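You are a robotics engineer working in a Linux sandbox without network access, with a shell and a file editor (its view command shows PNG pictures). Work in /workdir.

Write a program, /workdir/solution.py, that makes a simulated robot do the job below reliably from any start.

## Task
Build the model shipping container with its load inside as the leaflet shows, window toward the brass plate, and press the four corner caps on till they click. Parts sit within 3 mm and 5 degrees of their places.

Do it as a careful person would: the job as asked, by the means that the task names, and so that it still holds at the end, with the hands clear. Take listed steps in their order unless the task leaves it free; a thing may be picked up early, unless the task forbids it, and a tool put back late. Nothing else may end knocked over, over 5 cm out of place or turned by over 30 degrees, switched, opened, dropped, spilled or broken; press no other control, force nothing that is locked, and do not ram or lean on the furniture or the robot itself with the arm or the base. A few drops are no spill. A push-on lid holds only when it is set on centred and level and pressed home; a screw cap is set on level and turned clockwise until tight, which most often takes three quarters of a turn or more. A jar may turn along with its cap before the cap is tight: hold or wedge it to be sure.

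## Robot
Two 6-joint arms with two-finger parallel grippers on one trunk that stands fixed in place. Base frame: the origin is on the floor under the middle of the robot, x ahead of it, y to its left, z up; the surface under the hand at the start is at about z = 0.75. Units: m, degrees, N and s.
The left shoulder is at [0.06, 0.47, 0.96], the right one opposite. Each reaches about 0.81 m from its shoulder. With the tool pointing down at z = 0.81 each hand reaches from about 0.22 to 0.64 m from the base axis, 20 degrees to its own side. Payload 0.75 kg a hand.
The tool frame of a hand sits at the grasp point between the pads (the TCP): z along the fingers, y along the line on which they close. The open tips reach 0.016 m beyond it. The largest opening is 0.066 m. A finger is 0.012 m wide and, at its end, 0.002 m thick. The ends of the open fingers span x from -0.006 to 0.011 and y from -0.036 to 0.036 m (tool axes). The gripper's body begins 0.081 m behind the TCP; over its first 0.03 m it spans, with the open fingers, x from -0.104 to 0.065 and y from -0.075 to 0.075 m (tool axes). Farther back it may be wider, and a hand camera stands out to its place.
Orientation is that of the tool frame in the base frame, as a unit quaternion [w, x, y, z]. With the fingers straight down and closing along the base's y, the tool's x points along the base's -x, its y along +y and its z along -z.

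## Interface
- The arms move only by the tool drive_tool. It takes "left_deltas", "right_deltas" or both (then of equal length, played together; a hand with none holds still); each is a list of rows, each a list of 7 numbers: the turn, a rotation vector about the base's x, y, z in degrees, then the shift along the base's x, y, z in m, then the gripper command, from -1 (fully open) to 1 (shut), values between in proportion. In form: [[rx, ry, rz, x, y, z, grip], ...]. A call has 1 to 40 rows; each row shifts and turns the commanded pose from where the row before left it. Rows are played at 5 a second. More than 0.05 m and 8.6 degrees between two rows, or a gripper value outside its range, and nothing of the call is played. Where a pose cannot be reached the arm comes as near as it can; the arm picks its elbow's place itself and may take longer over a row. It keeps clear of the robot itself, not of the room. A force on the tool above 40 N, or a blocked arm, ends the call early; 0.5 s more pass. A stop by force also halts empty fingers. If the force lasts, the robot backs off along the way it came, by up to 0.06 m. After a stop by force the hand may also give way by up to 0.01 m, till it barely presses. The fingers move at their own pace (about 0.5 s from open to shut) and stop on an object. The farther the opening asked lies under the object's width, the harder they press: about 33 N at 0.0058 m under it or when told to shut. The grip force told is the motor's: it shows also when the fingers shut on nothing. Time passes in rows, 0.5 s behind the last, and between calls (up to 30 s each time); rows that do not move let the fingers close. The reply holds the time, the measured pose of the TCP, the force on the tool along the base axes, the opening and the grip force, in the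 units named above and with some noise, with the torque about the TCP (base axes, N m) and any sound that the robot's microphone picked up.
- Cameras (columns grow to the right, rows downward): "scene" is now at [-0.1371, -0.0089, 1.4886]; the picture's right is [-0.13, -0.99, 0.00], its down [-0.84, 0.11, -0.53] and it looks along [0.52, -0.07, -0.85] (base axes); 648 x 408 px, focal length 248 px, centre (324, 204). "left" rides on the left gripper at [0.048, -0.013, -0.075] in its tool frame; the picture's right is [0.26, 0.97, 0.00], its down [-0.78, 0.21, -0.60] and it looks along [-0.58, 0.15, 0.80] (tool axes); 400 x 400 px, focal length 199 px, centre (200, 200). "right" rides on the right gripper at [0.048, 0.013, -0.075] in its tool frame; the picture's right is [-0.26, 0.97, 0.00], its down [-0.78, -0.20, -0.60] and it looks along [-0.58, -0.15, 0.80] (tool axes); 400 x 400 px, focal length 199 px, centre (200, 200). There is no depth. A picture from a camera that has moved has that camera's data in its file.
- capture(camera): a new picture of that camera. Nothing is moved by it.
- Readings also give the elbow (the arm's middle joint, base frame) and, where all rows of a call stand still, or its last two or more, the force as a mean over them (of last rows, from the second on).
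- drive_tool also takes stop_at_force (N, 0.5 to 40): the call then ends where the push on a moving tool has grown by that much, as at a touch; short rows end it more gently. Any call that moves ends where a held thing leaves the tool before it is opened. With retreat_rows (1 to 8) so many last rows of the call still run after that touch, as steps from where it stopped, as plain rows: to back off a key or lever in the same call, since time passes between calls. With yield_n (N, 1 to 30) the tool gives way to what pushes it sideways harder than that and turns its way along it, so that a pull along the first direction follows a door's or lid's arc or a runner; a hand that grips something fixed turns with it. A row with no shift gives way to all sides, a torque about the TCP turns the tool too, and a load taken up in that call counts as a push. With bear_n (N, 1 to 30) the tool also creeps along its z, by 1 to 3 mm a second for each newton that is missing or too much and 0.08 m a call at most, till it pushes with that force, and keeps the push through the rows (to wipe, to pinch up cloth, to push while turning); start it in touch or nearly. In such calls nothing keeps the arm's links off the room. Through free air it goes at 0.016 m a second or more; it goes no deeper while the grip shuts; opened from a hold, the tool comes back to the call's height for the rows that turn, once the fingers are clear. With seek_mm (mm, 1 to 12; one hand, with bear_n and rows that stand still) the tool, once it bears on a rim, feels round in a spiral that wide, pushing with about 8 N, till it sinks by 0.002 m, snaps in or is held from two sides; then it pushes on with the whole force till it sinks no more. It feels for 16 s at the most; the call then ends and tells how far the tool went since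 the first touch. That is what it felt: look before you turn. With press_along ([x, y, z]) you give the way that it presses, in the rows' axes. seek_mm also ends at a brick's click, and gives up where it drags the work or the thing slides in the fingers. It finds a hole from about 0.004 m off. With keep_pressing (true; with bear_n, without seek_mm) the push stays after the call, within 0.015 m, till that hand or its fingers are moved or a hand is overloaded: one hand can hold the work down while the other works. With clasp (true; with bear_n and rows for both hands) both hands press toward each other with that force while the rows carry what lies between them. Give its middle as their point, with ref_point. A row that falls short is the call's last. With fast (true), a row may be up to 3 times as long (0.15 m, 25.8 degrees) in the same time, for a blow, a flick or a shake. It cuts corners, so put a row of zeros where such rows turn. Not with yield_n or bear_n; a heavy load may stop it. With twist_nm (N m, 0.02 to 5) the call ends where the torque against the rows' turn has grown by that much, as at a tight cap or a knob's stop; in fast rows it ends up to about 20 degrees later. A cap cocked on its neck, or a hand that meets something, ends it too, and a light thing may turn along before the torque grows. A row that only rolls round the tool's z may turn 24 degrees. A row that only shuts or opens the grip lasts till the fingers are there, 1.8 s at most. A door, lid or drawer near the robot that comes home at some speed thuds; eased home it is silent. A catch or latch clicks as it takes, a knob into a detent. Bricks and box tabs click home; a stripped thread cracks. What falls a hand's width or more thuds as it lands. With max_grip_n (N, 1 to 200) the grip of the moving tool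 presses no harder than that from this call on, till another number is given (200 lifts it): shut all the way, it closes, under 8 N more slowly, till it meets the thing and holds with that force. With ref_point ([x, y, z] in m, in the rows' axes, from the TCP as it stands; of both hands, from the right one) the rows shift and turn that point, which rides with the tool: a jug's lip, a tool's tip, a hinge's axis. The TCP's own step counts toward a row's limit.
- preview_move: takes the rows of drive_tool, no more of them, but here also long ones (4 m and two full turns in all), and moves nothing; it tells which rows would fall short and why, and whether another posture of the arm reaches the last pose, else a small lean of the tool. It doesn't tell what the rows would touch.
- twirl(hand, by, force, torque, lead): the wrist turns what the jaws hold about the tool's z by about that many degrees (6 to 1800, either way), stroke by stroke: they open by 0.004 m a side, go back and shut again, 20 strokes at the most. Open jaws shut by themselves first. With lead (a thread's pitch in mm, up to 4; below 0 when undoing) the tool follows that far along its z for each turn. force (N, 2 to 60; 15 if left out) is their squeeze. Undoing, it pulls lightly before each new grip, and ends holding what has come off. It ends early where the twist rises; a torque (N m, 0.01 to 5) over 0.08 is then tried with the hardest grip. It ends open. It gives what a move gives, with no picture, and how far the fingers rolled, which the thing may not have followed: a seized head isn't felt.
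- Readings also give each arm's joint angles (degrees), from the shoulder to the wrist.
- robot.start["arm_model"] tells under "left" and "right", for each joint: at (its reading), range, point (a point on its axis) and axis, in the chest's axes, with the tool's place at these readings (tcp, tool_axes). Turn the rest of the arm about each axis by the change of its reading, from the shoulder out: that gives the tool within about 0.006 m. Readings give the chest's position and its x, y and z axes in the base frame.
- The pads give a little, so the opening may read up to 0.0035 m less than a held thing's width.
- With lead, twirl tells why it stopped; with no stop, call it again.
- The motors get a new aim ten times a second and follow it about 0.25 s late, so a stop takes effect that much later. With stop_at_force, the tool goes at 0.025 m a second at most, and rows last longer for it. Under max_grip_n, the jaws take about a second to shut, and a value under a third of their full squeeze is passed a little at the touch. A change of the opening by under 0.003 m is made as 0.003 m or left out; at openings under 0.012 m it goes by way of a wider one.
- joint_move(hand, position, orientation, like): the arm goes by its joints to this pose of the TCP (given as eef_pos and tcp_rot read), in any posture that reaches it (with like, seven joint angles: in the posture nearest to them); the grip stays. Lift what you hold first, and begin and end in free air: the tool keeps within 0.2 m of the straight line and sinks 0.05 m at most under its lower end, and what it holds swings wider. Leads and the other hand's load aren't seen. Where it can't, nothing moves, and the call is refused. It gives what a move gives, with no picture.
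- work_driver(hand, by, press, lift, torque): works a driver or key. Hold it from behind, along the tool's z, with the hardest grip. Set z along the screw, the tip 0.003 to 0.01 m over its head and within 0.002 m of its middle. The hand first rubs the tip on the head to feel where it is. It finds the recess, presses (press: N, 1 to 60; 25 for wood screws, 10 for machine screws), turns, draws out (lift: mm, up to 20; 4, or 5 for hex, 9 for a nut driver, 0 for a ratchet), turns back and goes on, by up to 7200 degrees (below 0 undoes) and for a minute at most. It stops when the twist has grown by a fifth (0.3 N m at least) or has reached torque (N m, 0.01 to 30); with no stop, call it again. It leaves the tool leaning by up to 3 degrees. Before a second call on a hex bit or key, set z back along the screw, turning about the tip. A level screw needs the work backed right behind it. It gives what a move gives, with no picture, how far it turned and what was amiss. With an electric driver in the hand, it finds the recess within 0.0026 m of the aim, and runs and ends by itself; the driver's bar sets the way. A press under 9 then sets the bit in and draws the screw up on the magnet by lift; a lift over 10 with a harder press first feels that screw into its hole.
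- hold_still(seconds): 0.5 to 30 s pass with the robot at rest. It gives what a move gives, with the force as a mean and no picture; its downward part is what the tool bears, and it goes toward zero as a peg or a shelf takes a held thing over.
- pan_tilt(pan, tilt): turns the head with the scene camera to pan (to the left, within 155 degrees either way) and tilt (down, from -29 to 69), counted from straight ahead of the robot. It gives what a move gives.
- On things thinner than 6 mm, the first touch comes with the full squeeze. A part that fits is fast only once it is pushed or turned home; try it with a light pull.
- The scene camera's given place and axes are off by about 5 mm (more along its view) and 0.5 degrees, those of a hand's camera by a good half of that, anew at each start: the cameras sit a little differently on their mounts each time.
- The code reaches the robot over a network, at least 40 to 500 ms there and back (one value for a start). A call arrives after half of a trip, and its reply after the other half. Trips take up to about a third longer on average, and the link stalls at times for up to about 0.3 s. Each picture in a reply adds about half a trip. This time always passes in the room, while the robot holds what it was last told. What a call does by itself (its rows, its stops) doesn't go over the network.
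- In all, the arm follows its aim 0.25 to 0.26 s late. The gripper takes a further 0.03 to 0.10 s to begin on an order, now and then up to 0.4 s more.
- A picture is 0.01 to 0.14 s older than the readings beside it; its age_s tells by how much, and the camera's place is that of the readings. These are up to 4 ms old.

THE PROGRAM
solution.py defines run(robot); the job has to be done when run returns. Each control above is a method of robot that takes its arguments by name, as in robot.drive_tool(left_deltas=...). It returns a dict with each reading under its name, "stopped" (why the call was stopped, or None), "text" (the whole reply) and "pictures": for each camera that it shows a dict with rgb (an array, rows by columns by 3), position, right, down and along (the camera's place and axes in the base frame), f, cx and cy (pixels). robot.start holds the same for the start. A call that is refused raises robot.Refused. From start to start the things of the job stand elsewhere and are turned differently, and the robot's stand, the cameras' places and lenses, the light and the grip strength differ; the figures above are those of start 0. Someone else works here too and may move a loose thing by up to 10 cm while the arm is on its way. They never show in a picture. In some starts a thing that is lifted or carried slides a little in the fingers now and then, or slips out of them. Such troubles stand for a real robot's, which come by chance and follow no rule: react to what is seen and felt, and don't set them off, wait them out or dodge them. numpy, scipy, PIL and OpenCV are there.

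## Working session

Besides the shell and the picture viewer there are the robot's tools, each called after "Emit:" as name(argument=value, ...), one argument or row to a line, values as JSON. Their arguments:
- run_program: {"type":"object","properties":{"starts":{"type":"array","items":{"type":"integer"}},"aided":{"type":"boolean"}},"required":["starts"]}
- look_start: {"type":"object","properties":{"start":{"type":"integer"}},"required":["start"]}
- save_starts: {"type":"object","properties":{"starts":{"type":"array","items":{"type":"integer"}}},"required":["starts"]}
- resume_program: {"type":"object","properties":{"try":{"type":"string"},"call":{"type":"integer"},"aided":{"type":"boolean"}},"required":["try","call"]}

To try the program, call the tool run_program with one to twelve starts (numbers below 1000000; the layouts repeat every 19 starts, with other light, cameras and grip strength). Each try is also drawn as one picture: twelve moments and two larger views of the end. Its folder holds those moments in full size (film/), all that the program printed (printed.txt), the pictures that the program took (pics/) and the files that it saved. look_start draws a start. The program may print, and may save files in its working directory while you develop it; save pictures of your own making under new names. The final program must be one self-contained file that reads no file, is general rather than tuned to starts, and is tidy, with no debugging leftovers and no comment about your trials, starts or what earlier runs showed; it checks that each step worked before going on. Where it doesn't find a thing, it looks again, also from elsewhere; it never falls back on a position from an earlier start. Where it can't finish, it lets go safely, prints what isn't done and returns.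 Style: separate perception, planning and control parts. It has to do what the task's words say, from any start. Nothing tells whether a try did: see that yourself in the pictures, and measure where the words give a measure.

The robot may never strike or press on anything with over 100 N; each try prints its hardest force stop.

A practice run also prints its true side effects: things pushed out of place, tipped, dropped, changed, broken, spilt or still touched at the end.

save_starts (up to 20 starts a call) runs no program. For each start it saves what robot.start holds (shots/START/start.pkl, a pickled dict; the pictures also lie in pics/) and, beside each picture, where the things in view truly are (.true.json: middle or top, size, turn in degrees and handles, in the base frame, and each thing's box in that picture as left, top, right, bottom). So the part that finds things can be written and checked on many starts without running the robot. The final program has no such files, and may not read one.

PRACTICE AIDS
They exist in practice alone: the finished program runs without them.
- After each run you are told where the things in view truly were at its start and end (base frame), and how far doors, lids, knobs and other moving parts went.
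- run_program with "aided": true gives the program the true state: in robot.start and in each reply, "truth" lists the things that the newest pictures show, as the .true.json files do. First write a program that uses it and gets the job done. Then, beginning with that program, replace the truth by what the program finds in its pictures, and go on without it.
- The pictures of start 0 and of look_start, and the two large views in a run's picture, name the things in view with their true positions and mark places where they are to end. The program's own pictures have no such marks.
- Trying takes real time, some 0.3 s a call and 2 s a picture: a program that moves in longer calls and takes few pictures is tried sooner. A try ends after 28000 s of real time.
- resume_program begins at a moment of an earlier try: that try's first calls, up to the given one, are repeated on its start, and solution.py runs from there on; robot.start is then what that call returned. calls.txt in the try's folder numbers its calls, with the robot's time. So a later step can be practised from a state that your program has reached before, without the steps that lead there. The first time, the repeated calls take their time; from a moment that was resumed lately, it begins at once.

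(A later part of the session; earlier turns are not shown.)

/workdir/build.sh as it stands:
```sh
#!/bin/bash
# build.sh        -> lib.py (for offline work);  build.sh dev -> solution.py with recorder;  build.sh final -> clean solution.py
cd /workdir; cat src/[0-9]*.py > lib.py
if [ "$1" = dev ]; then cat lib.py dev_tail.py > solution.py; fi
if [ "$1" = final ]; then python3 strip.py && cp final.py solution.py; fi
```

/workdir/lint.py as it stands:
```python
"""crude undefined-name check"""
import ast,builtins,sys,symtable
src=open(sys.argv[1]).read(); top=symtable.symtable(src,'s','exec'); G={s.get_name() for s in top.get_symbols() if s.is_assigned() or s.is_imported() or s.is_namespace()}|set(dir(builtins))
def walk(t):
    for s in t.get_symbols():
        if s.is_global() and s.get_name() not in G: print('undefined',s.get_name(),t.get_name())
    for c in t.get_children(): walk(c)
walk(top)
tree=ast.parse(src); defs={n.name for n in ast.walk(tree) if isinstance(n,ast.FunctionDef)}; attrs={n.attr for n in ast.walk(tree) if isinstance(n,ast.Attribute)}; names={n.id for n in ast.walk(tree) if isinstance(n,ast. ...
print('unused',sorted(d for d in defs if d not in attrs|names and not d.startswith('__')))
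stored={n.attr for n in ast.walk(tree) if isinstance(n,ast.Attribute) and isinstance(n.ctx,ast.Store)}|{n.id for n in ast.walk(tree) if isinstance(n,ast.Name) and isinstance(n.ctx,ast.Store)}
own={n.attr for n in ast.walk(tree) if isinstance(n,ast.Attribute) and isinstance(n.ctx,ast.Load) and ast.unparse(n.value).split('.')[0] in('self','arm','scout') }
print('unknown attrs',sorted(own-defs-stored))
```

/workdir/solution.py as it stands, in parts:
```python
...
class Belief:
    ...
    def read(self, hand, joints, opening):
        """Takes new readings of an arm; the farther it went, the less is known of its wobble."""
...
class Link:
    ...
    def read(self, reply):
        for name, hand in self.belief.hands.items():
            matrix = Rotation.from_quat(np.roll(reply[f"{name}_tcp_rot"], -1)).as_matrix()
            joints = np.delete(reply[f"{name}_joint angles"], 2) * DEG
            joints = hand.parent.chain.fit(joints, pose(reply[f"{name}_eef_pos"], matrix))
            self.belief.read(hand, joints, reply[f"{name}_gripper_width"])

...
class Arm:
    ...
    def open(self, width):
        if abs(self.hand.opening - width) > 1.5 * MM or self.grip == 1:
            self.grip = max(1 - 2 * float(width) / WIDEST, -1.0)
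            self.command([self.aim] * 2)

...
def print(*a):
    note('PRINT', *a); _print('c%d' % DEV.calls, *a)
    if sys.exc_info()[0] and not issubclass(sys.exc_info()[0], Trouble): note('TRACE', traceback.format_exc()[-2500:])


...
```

```bash
cd /workdir && cat src/78_slide.py src/80_move.py
```

```text
# ======================================================================================
# Planning: the leaflet, and where the plinth has to stand for it
# ======================================================================================

class Seat(Station):
    """A station on the plinth for one part, in millimetres and degrees."""

    def __init__(self, plinth, kind, x, y, z, depth, play=(0.9, 0.9), yaw=0, guides=()):
        place = flat_pose(x * MM, y * MM, z * MM, yaw * DEG)
        super().__init__(place, kind.turns, depth * MM, np.array(play) * MM, guides)
        self.plinth, self.kind, self.part = plinth, kind, None

    @property
    def home(self):
        return self.plinth.pose @ self.local

    @property
    def place(self):
        """Where the part has to go, given where its guides have come to stand."""
        place, guides = self.local, [guide for guide in self.guides if guide.part]
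        if len(guides) == len(self.guides) == 1:
            below = guides[0].part.local
            place = flat_pose(*below[:2, 3], place[2, 3], yaw_of(below))
        elif len(guides) == 2:
            first, second = (apply(guide.part.local, Z * POST.height + 7 * MM * np.round(
                unit((self.local - guide.local)[:3, 3]) * 0.7)) for guide in guides)
            along = (second - first) * np.sign((second - first) @ place[:3, 0])
            place = flat_pose(*(first + second)[:2] / 2, place[2, 3], np.arctan2(along[1], along[0]))
        return self.plinth.pose @ place

    def meets(self, part):
        """Whether the part is of this seat's kind, and stands in it or at its mouth."""
        offset = part.middle - apply(self.place, part.shape.middle)
        return (part.kind is self.kind and tilt_of(part.pose) < 25 * DEG and norm(offset[:2]) < 10 * MM
                and -5 * MM < offset[2] < self.depth + 5 * MM)

    def takes(self, part, slack=1.0):
        """Whether the part sits here, well within what the task allows. Along a wall, the posts see to that."""
        error = twist_between(self.home, part.pose) * (1, 1, bool(self.kind.folds), self.kind not in WALLS, 1, 1)
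        rise = (apply(inverse(self.home) @ part.pose, part.shape.corners) - part.shape.corners)[:, 2].max()
        note("seat", self.kind.name, error / spread(1, 1, 1, 1), rise / MM)
        turned = norm(error[:2] if self.kind is POST else error[:3])
        return turned < slack * 4.2 * DEG and max(norm(error[3:]), rise) < slack * 2.7 * MM


def leaflet(plinth):
    """The steps of the leaflet. The plinth's x runs toward the door, and its -y toward the brass plate."""
    seat = functools.partial(Seat, plinth)
    pallets = [seat(PALLET, x, 0, 17.7, 5) for x in (-64, 0, 64)]
    load = [seat(kind, x, 0, 28.7, 5, guides=[pallet])
            for kind, x, pallet in zip((BIN, MARBLE, DRUM), (-64, 0, 64), pallets)]
    posts = [seat(POST, x, y, 22.7, 99) for x, y in RODS]

    def wall(kind, first, second):
        x, y = np.mean([RODS[first], RODS[second]], 0)
        return seat(kind, x, y, 22.7, 85, (1.1, 0.7), 90 if x else 0, [posts[first], posts[second]])

    return [pallets, load, [seat(BIN, -64, 0, 57.7, 4, guides=load[:1])], posts,
            [wall(SHORT_WALL, 0, 1), wall(LONG_WALL, 1, 3)], [wall(WINDOW, 0, 2), wall(DOOR, 2, 3)],
            [seat(ROOF, 0, 0, 108.2, 13.5)], [seat(CAP, x, y, 111.7, 10) for x, y in RODS]]


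def state_of(plinth):
    return np.array([[*plinth.pose[:2, 3], yaw_of(plinth.pose)]])


def effort(side, seat, states):
    """Roughly what it costs that arm to reach over the seat, for each (x, y, yaw) of the plinth."""
    count, leans = seat.kind.folds or 8, np.arange(0, 43, 7) * DEG
    turns = np.exp(1j * (states[:, 2:] + yaw_of(seat.local) + np.arange(count) * 2 * np.pi / count))
    shoulder = Chain(side).shoulder
    spots = (states[:, :2] - shoulder[:2]) @ (1, 1j) + np.exp(1j * states[:, 2]) * (seat.local[:2, 3] @ (1, 1j))
    flat = np.abs(spots[:, None, None] + 0.21 * turns[..., None] * np.sin(leans)).min(1)
    height = TABLE + seat.local[2, 3] + seat.lift + seat.kind.grip_height + 0.21 * np.cos(leans) - shoulder[2]
    stretch = np.maximum(np.hypot(flat, height) - 0.565, 0) / 0.025
    return np.minimum((0.5 * (leans / (25 * DEG)) ** 2 + 1.2 * stretch ** 2 + 9 * (stretch > 1.1)).min(1), 12)


def side_of(thing):
    return 1 if thing.middle[1] > -0.03 else -1


def pair_up(parts, seats):
    """Which of the parts of one kind should go to which seat, so that each arm has least to stretch."""
    costs = [[effort(side_of(part), seat, state_of(seat.plinth))[0] for seat in seats] for part in parts]
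    return [(parts[row], seats[column]) for row, column in zip(*linear_sum_assignment(costs))]


def next_aim(kind, play, misses, doubt):
    """The twist from a station's mouth that is likeliest to fit, given the misses and the filter's doubt.

    A miss is the twist at which the part met the mouth, and for each of its two ends whether that went in.
    """
    if not misses:
        return np.zeros(6)
    half, (tried, entered) = kind.shape.high[:2] * bool(kind.folds), map(np.array, zip(*misses))
    yaw = (0.45 if kind in WALLS else 0.25) * MM / max(half[0], 25 * MM)
    guesses = RANDOM.standard_t(3, (1500, 6)) * (0, 0, yaw, 0.6 * MM, 0.6 * MM, 0)
    guesses[:, 3:5] += RANDOM.multivariate_normal((0, 0), doubt[3:5, 3:5], len(guesses), check_valid="ignore")

    def fits(aims):
        gaps = aims[:, None] - guesses
        return (np.abs([gaps[..., 3:5] + end * gaps[..., 2:3] * half[::-1] for end in (-1, 1)]) < play).all(-1)

    odds = np.prod(1 - 0.85 * fits(tried).all(0), 0) * np.prod(1 - 0.7 * (entered.T[..., None] & ~fits(tried)), (0, 1))
    aims = guesses[:300] * (1, 1, 0.6, 1, 1, 1)
    return aims[(fits(aims).all(0) @ odds).argmax()]


class Slider:
    """Plans pulls on the rods that bring the plinth to where both arms can work on it."""

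    GYRATION = 0.15
    CELL = 4 * MM
    CORNER = np.array([0.1, -0.5])

    def __init__(self, belief, plinth, seats):
        self.belief, self.plinth = belief, plinth
        self.seats = [seat for seat in seats if not seat.part]
        self.loose = [thing for thing in belief.things if thing.parent is None and thing is not plinth]
        cells = np.mgrid[:175, :250].reshape(2, -1).T * self.CELL + self.CORNER
        points = np.c_[cells, np.full(len(cells), TABLE + 8 * MM)]
        room = belief.table_room(points) + 16 * MM
        for body in self.loose + belief.fixtures:
            room = np.minimum(room, body.solid.distance(apply(inverse(body.pose), points)))
        self.room = room.reshape(175, 250)
        rim = PLINTH.shape.marks[PLINTH.shape.marks[:, 0, 2] < MM, 0]
        self.outline = rim[np.r_[::8, np.argsort(-norm(rim, 1))[:8]], :2] @ (1, 1j)

    def clearance(self, states):
        points = (states[:, :2] - self.CORNER) @ (1, 1j) + np.exp(1j * states[:, 2]) * self.outline[:, None]
        cells = np.int32(np.array([points.real, points.imag]) / self.CELL + 0.5)
        return self.room[cells[0].clip(0, 174), cells[1].clip(0, 249)].min(0)

    def cost(self, states):
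        """The effort of all that is left to build, each part being set by the arm on whose side it lies."""
        total = 0
        for kind in PARTS:
            seats = [seat for seat in self.seats if seat.kind is kind]
            if seats:
                left, right = (np.array([effort(side, seat, states) for seat in seats]) for side in (1, -1))
                relay = 12 if kind in WALLS else Planner.RELAY
                left, right = np.minimum(left, right + relay), np.minimum(right, left + relay)
                count = sum(side_of(thing) > 0 for thing in self.loose if thing.kind is kind)
                total = total + right.sum(0) + np.sort(left - right, 0)[:count].sum(0)
        return total

    @classmethod
    def dragged(cls, states, rods, shifts):
        """The states after short pulls on a rod; rods and shifts are complex numbers."""
        arms = np.exp(1j * states[:, 2]) * rods
        yaws = states[:, 2] + (arms.conj() * shifts).imag / (cls.GYRATION ** 2 + np.abs(arms) ** 2)
        middles = states[:, :2] @ (1, 1j) + arms + shifts - np.exp(1j * yaws) * rods
        return np.c_[middles.real, middles.imag, yaws]

    def plan(self):
        """First pulls (rod, shift) of the best ways found, the best first; none if the plinth stands well."""
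        states = state_of(self.plinth)
        pulls = np.array([(complex(x, y) * MM, length * np.exp(1j * angle)) for x, y in RODS
                          for angle in np.arange(16) * np.pi / 8 for length in (0.025, 0.05, 0.08, 0.12)])
        bar, least = self.cost(states)[0], min(self.clearance(states)[0] - MM, 9 * MM)
        spent, firsts, found = np.zeros(1), None, []
        for _ in range(4):
            before, pull = np.divmod(np.arange(len(states) * len(pulls)), len(pulls))
            states, (rods, shifts) = states[before], pulls[pull].T
            start = states[:, :2] @ (1, 1j) + np.exp(1j * states[:, 2]) * rods
            good = np.any([np.maximum(np.abs(start - shoulder), np.abs(start + shifts - shoulder)) < 0.62
                           for shoulder in (0.06 + 0.47j, 0.06 - 0.47j)], 0)
            for _ in range(6):
                states = self.dragged(states, rods, shifts / 6)
                good[good] = self.clearance(states[good]) > least
            spent = spent[before] + 0.8 + 6 * np.abs(shifts)
            firsts = pull if firsts is None else firsts[before]
            order = np.flatnonzero(good)[np.argsort(spent[good], kind="stable")]
            order = order[np.unique(np.round(states[order] / (0.012, 0.015, 5 * DEG)), axis=0, return_index=True)[1]]
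            if not len(order):
                break
            totals = self.cost(states[order]) + spent[order]
            found += [(total, first) for total, first in zip(totals, firsts[order]) if total < bar - 0.3]
            kept = order[np.argsort(totals)[:40]]
            states, spent, firsts = states[kept], spent[kept], firsts[kept]
        note("slide", bar, sorted(found)[:1])
        return [pulls[first] for first in dict.fromkeys(first for _, first in sorted(found))][:10]

    def course(self, rod, shift):
        """The poses of a rod's foot during a pull on it."""
        states, count = [state_of(self.plinth)], int(abs(shift) / (4 * MM))
        for _ in range(count):
            states.append(self.dragged(states[-1], rod, shift / count))
        return [flat_pose(x, y, self.plinth.pose[2, 3], yaw) @ pose((rod.real, rod.imag, 0))
                for x, y, yaw in np.vstack(states)]

    def choose(self, planner):
        """The touch, the rod and its course for the best pull that a hand can make, or None."""
        grips = [Grip(pose(Z * ROD.grip_height), ROD.width, lean * DEG) for lean in range(-35, 36, 7)]
        for rod, shift in self.plan():
            course, options = self.course(rod, shift), []
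            for hand, turn_about in itertools.product(self.belief.hands.values(), ROD.turns):
                first, touches = planner.rate(hand, grips, Station(course[0], turn_about[None], 70 * MM), [])
                costs = first + [grip.cost for grip in grips]
                for place in course[len(course) // 2], course[-1]:
                    station = Station(place, turn_about[None], 70 * MM)
                    costs = costs + planner.rate(hand, grips, station, [self.plinth])[0] / 2
                options += zip(costs, touches)
            cost, touch = min(options, key=lambda option: option[0])
            if np.isfinite(cost):
                return touch, rod, course
        return None


# ======================================================================================
# Control: the link to the robot, and moving one arm
# ======================================================================================

class Link:
    """Calls the robot and hands its readings on to the belief."""

    def __init__(self, robot, belief):
        self.robot, self.belief, self.clicked = robot, belief, False
        self.lenses, self.offsets = dict(robot.start["pictures"]), {name: [] for name in SIDES}
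        self.read(robot.start)

    def call(self, control, **arguments):
        try:
            reply = getattr(self.robot, control)(**arguments)
        except self.robot.Refused as refusal:
            raise Trouble(f"{control} was refused ({refusal})") from None
        self.clicked |= any(sound in reply["text"] for sound in ("click", "snap"))
        if "left_eef_pos" in reply:
            self.read(reply)
        return reply

    def read(self, reply):
        for name, hand in self.belief.hands.items():
            matrix = Rotation.from_quat(np.roll(reply[f"{name}_tcp_rot"], -1)).as_matrix()
            joints = np.delete(reply[f"{name}_joint angles"], 2) * DEG
            joints = hand.parent.chain.fit(joints, pose(reply[f"{name}_eef_pos"], matrix))
            self.belief.read(hand, joints, reply[f"{name}_gripper_width"])

    def capture(self, name):
        """A picture. A hand camera's place tells whether the arm has crept since its last reading."""
        data = self.lenses[name] = self.call("capture", camera=name)["pictures"][name]
        if name in SIDES:
            hand, tool = self.belief.hands[name], camera_pose(data) @ inverse(CAMERA_MOUNT[name])
            read = hand.parent.chain.tool(hand.parent.joints)
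            self.offsets[name].append(np.r_[twist_between(tool, read)[:3], (read - tool)[:3, 3]])
            offset = np.median(self.offsets[name], 0)
            tool = shifted(tool @ turn(offset[:3]), offset[3:])
            self.belief.read(hand, hand.parent.chain.solve(tool), hand.opening)
        return data


def eased(rows):
    """Shares of a way that takes so many rows at full speed, with a gentle start and end."""
    count = np.arange(int(np.ceil(rows)) + 2) + 0.5
    speeds = np.minimum(np.minimum(count, count[::-1]) / 2, 1)
    return np.cumsum(speeds) / speeds.sum()


class Arm:
    """Moves one arm. A joint stays off its command by a lag that depends on which way it turns.

    LAGS holds these for both ways, and SAGS what gravity adds to them for each metre of lever.
    """

    LAGS = np.array([[-0.15, -0.27, 0.03, -0.14, -0.13, -0.18], [0.12, 0, 0.73, 0.2, 0.3, 0.13]]) * DEG
    SAGS = np.array([[0, 1.36, 0, 2.9, 1.3, 0], [0, 4.1, 0, 2.9, 1.3, 0]]) * DEG
    SCATTER = np.array([0.08, 0.14, 0.17, 0.11, 0.15, 0.13]) * DEG
    STIFFNESS = np.array([58, 260, 240, 80, 90, 9])
    CHOICES = np.array(list(itertools.product((0, 1), repeat=6))[1:])

    def __init__(self, link, space, hand):
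        self.link, self.space, self.hand, self.chain = link, space, hand, hand.parent.chain
        self.learnt, self.aim, self.sent, self.grip = np.zeros((2, 6)), None, None, -1.0
        self.home = self.chain.solve(pose((0.36, 0.5 * self.chain.side, 1.05), DOWN))

    @property
    def joints(self):
        return self.hand.parent.joints

    def band(self, joints):
        """The command under which the joints rest at these angles, and by how much it can vary."""
        tool, points, axes = self.chain.forward(joints)
        levers = np.cross(np.repeat([points[3], tool[:3, 3]], 3, 0) - points, axes)[:, 2]
        forward, backward = self.LAGS + self.SAGS * levers + self.learnt
        return joints - (backward + forward) / 2, (backward - forward) / 2

    def jump(self, joints):
        """Goes by the robot's own joint move, after which the command is known exactly."""
        self.aim = self.band(joints)[0]
        self.sent = self.chain.tool(self.aim)
        self.link.call("joint_move", hand=self.hand.name, position=self.sent[:3, 3].tolist(),
                       orientation=np.roll(Rotation.from_matrix(self.sent[:3, :3]).as_quat(), 1).tolist(),
                       like=np.insert(self.aim / DEG, 2, 0).tolist())

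    def rows_to(self, start, end):
        """Rows are taken in rounded numbers, so each makes up for what the last one left."""
        tool = self.chain.tool(end)
        turned, shift = (rot_vector(tool @ inverse(self.sent)) / DEG).round(2), (tool - self.sent)[:3, 3].round(4)
        if norm(turned) < 8.4 and norm(shift) < 0.049:
            self.sent = pose(self.sent[:3, 3] + shift, rot(turned * DEG) @ self.sent[:3, :3])
            return [np.r_[turned, shift, self.grip].tolist()]
        return self.rows_to(start, (start + end) / 2) + self.rows_to((start + end) / 2, end)

    def command(self, aims, **options):
        """Plays commanded joint angles, one to a row."""
        rows = [row for start, end in zip([self.aim, *aims], aims) for row in self.rows_to(start, end)]
        self.aim = aims[-1]
        for first in range(0, len(rows), 40):
            options[f"{self.hand.name}_deltas"] = rows[first:first + 40]
            stop = self.link.call("drive_tool", **options)["stopped"]
            if stop:
                with contextlib.suppress(Trouble):
                    self.jump(self.joints)
                raise Trouble(f"the {self.hand.name} arm was stopped ({stop})")

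    def bend(self, force):
        """How far the commands must lead the joints for the tool to exert that force."""
        return force @ self.chain.jacobian(self.joints)[3:] / self.STIFFNESS

    def follow(self, path, force=None, relax=True):
        """Takes the joints along a path. Give a force (or zeros) wherever the tool may touch something."""
        steps = np.diff([self.joints, *path], axis=0)
        ways = np.clip(steps / (0.004 * DEG), -1, 1) * (np.abs(steps).sum(0) > 0.02 * DEG)
        rests, halves = np.swapaxes([self.band(joints) for joints in (self.joints, *path)], 0, 1)
        leads = ways * halves[1:] + (0 if force is None else self.bend(force))
        aims = rests[1:] + leads
        self.command([rests[0] + 0.7 * leads[0], *aims, aims[-1], aims[-1]] + [rests[-1]] * relax)
        if force is None:
            way = ways[-1] * (np.abs(steps[-3:].sum(0)) > 0.08 * DEG)
            error = np.clip(self.joints - path[-1], -0.4 * DEG, 0.4 * DEG)
            self.learnt = 0.97 * self.learnt + (0.12 * np.abs(way) + 0.06 * np.array([way, -way])) * error

    def relax(self):
        self.command([self.band(self.joints)[0]] * 2)

    def travel(self, goal):
        """Goes to these joint angles, around whatever is in the way, and slowly down among the things."""
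        path, balls = [self.joints], self.space.balls(self.hand)
        for stop in self.space.route(self.hand, goal):
            tools = np.array([self.chain.tool(joints) for joints in np.linspace(path[-1], stop, 5)])
            twists = np.array([twist_between(first, second) for first, second in zip(tools, tools[1:])])
            rows = 4 * max(norm(twists[:, :3], 1).max() / (7.5 * DEG), norm(twists[:, 3:], 1).max() / (40 * MM))
            first, last = lowest_points(tools[::4], balls)
            if last < TABLE + ROD_TOP:
                rows = max(rows, (first - last) / (12 * MM))
            if rows > 0.02:
                path += list(path[-1] + eased(rows)[:, None] * (stop - path[-1]))
        if len(path) > 1:
            self.follow(np.array(path[1:]))

    def park(self):
        if norm(self.joints - self.home) > 8 * DEG:
            self.travel(self.home)

    def line(self, tool, stride):
        start = self.hand.pose
        twist = twist_between(start, tool)
        shares = eased(max(norm(twist[3:]) / stride, norm(twist[:3]) / (4 * DEG)))
        path = self.hand.joints_for(np.array([nudge(start, twist * share) for share in shares]))
        if not np.isfinite(strain(path, 6 * DEG)).all():
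            raise Trouble(f"the {self.hand.name} arm does not reach")
        return path

    def straight(self, tool, stride=12 * MM, force=None):
        self.follow(self.line(tool, stride), force)

    def farthest(self, tool, shift):
        """The tool pose moved as far along the shift as the arm reaches."""
        tools = np.array([shifted(tool, shift * share) for share in np.linspace(1, 0, 9)])
        return tools[np.r_[np.isfinite(strain(self.hand.joints_for(tools[:-1]), 6 * DEG)), True].argmax()]

    def rise(self, shift):
        """Moves clear of what the tool may touch."""
        self.straight(self.farthest(self.hand.pose, shift), 8 * MM, np.zeros(3))

    def trim(self, goal, local, tolerances, force=None):
        """One small move of a frame that rides on the tool, by those joints whose scatter is worth it."""
        now = self.hand.pose @ local
        error = twist_between(now, goal) / tolerances
        rows = adjoint(inverse(shifted(now, -self.hand.pose[:3, 3]))) @ self.chain.jacobian(self.joints)
        rows = rows / tolerances[:, None] * self.CHOICES[:, None]
        across = rows.transpose(0, 2, 1)
        steps = np.linalg.solve(across @ rows + np.eye(6) / (3 * DEG) ** 2, (across @ error)[..., None])
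        costs = ((error - (rows @ steps)[..., 0]) ** 2).sum(1) + ((rows * self.SCATTER) ** 2).sum((1, 2))
        self.follow(self.joints + steps[costs.argmin()].T, force)

    def settle(self, goal, local, tolerances, tries, force=None):
        """Brings a frame that rides on the tool to the goal, unless it is blocked. Each move widens the tolerances."""
        for moves in range(tries):
            error = np.abs(twist_between(self.hand.pose @ local, goal))
            if (error < tolerances * (1 + 0.1 * moves)).all() or (moves > 2 and norm(error[3:]) > 4 * MM):
                break
            if norm(error[3:]) > 5 * MM or norm(error[:3]) > 2.5 * DEG:
                self.straight(goal @ inverse(local), 8 * MM, force)
            else:
                self.trim(goal, local, tolerances, force)
        note("settled", moves, twist_between(goal, self.hand.pose @ local) / spread(1, 1, 1, 1))

    def swung(self, joints, local, drop):
        """The joints after the shoulder alone, which adds no scatter sideways, has lowered a frame on the tool."""
        point = (self.hand.pose_at(joints) @ local)[:3, 3]
        rate = np.cross(self.chain.forward(joints)[2][1], point - self.chain.shoulder)[2]
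        return joints - np.eye(6)[1] * drop / rate

    def swing(self, local, drop, force=None):
        self.follow(np.linspace(self.joints, self.swung(self.joints, local, drop), 4)[1:], force)

    def drag(self, tools):
        """Follows the tool poses against a drag, which it learns on the way."""
        force = 6 * unit((tools[-1] - tools[0])[:3, 3])
        for part in np.array_split(self.hand.joints_for(np.array(tools[1:] + tools[-1:] * 4)), len(tools) // 4 + 1):
            self.follow(part, force, relax=False)
            rows = self.chain.jacobian(self.joints)[3:] / np.sqrt(self.STIFFNESS)
            behind = (self.chain.tool(part[-1]) - self.chain.tool(self.joints))[:3, 3]
            force = force + 0.6 * np.linalg.solve(rows @ rows.T, behind)
            note("drag", behind / MM, force)
            if norm(force) > 26:
                break
        self.relax()

    def open(self, width):
        if abs(self.hand.opening - width) > 1.5 * MM or self.grip == 1:
            self.grip = max(1 - 2 * float(width) / WIDEST, -1.0)
            self.command([self.aim] * 2)

    def open_wide(self):
        """Takes the fingers out of the camera's view, if they are empty and have the room."""
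        room = self.space.gaps(self.hand.pose[None], hand_balls(self.hand, WIDEST), hand=self.hand)[0]
        if self.grip < 1 and room > 10 * MM:
            self.open(WIDEST)

    def shut(self, squeeze=200):
        self.grip = 1.0
        self.command([self.aim] * (3 if squeeze > 30 else 8), max_grip_n=squeeze)

    def holds(self, width):
        return self.grip == 1 and max(width - 4.5 * MM, width / 2) < self.hand.opening < width + 2 * MM
```

```bash
cd /workdir && ./build.sh final && python3 lint.py solution.py && python3 -m py_compile solution.py && wc solution.py && grep -nEi "start [0-9]|trial|debug|todo|truth|open\(['\"]|pickle|note" solution.py | head; python3 - <<'E'
import re
s=open('/workdir/solution.py').read()
print('triple blank', len(re.findall(r'\n\n\n\n',s)), 'trailing ws', len(re.findall(r' +\n',s)))
E
cp solution.py tmp/final024.py
```

```text
unused ['run']
unknown attrs ['Refused', 'T', 'append', 'astype', 'clip', 'copy', 'get', 'items', 'max', 'mean', 'min', 'pop', 'setdefault', 'sum', 'tolist']
  3140  19332 162627 solution.py
622:    def trial(self):
1140:            with self.belief.trial():
1159:            with belief.trial():
2372:            with self.belief.trial():
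2407:            with self.belief.trial():
2559:            with self.belief.trial():
triple blank 0 trailing ws 0
```

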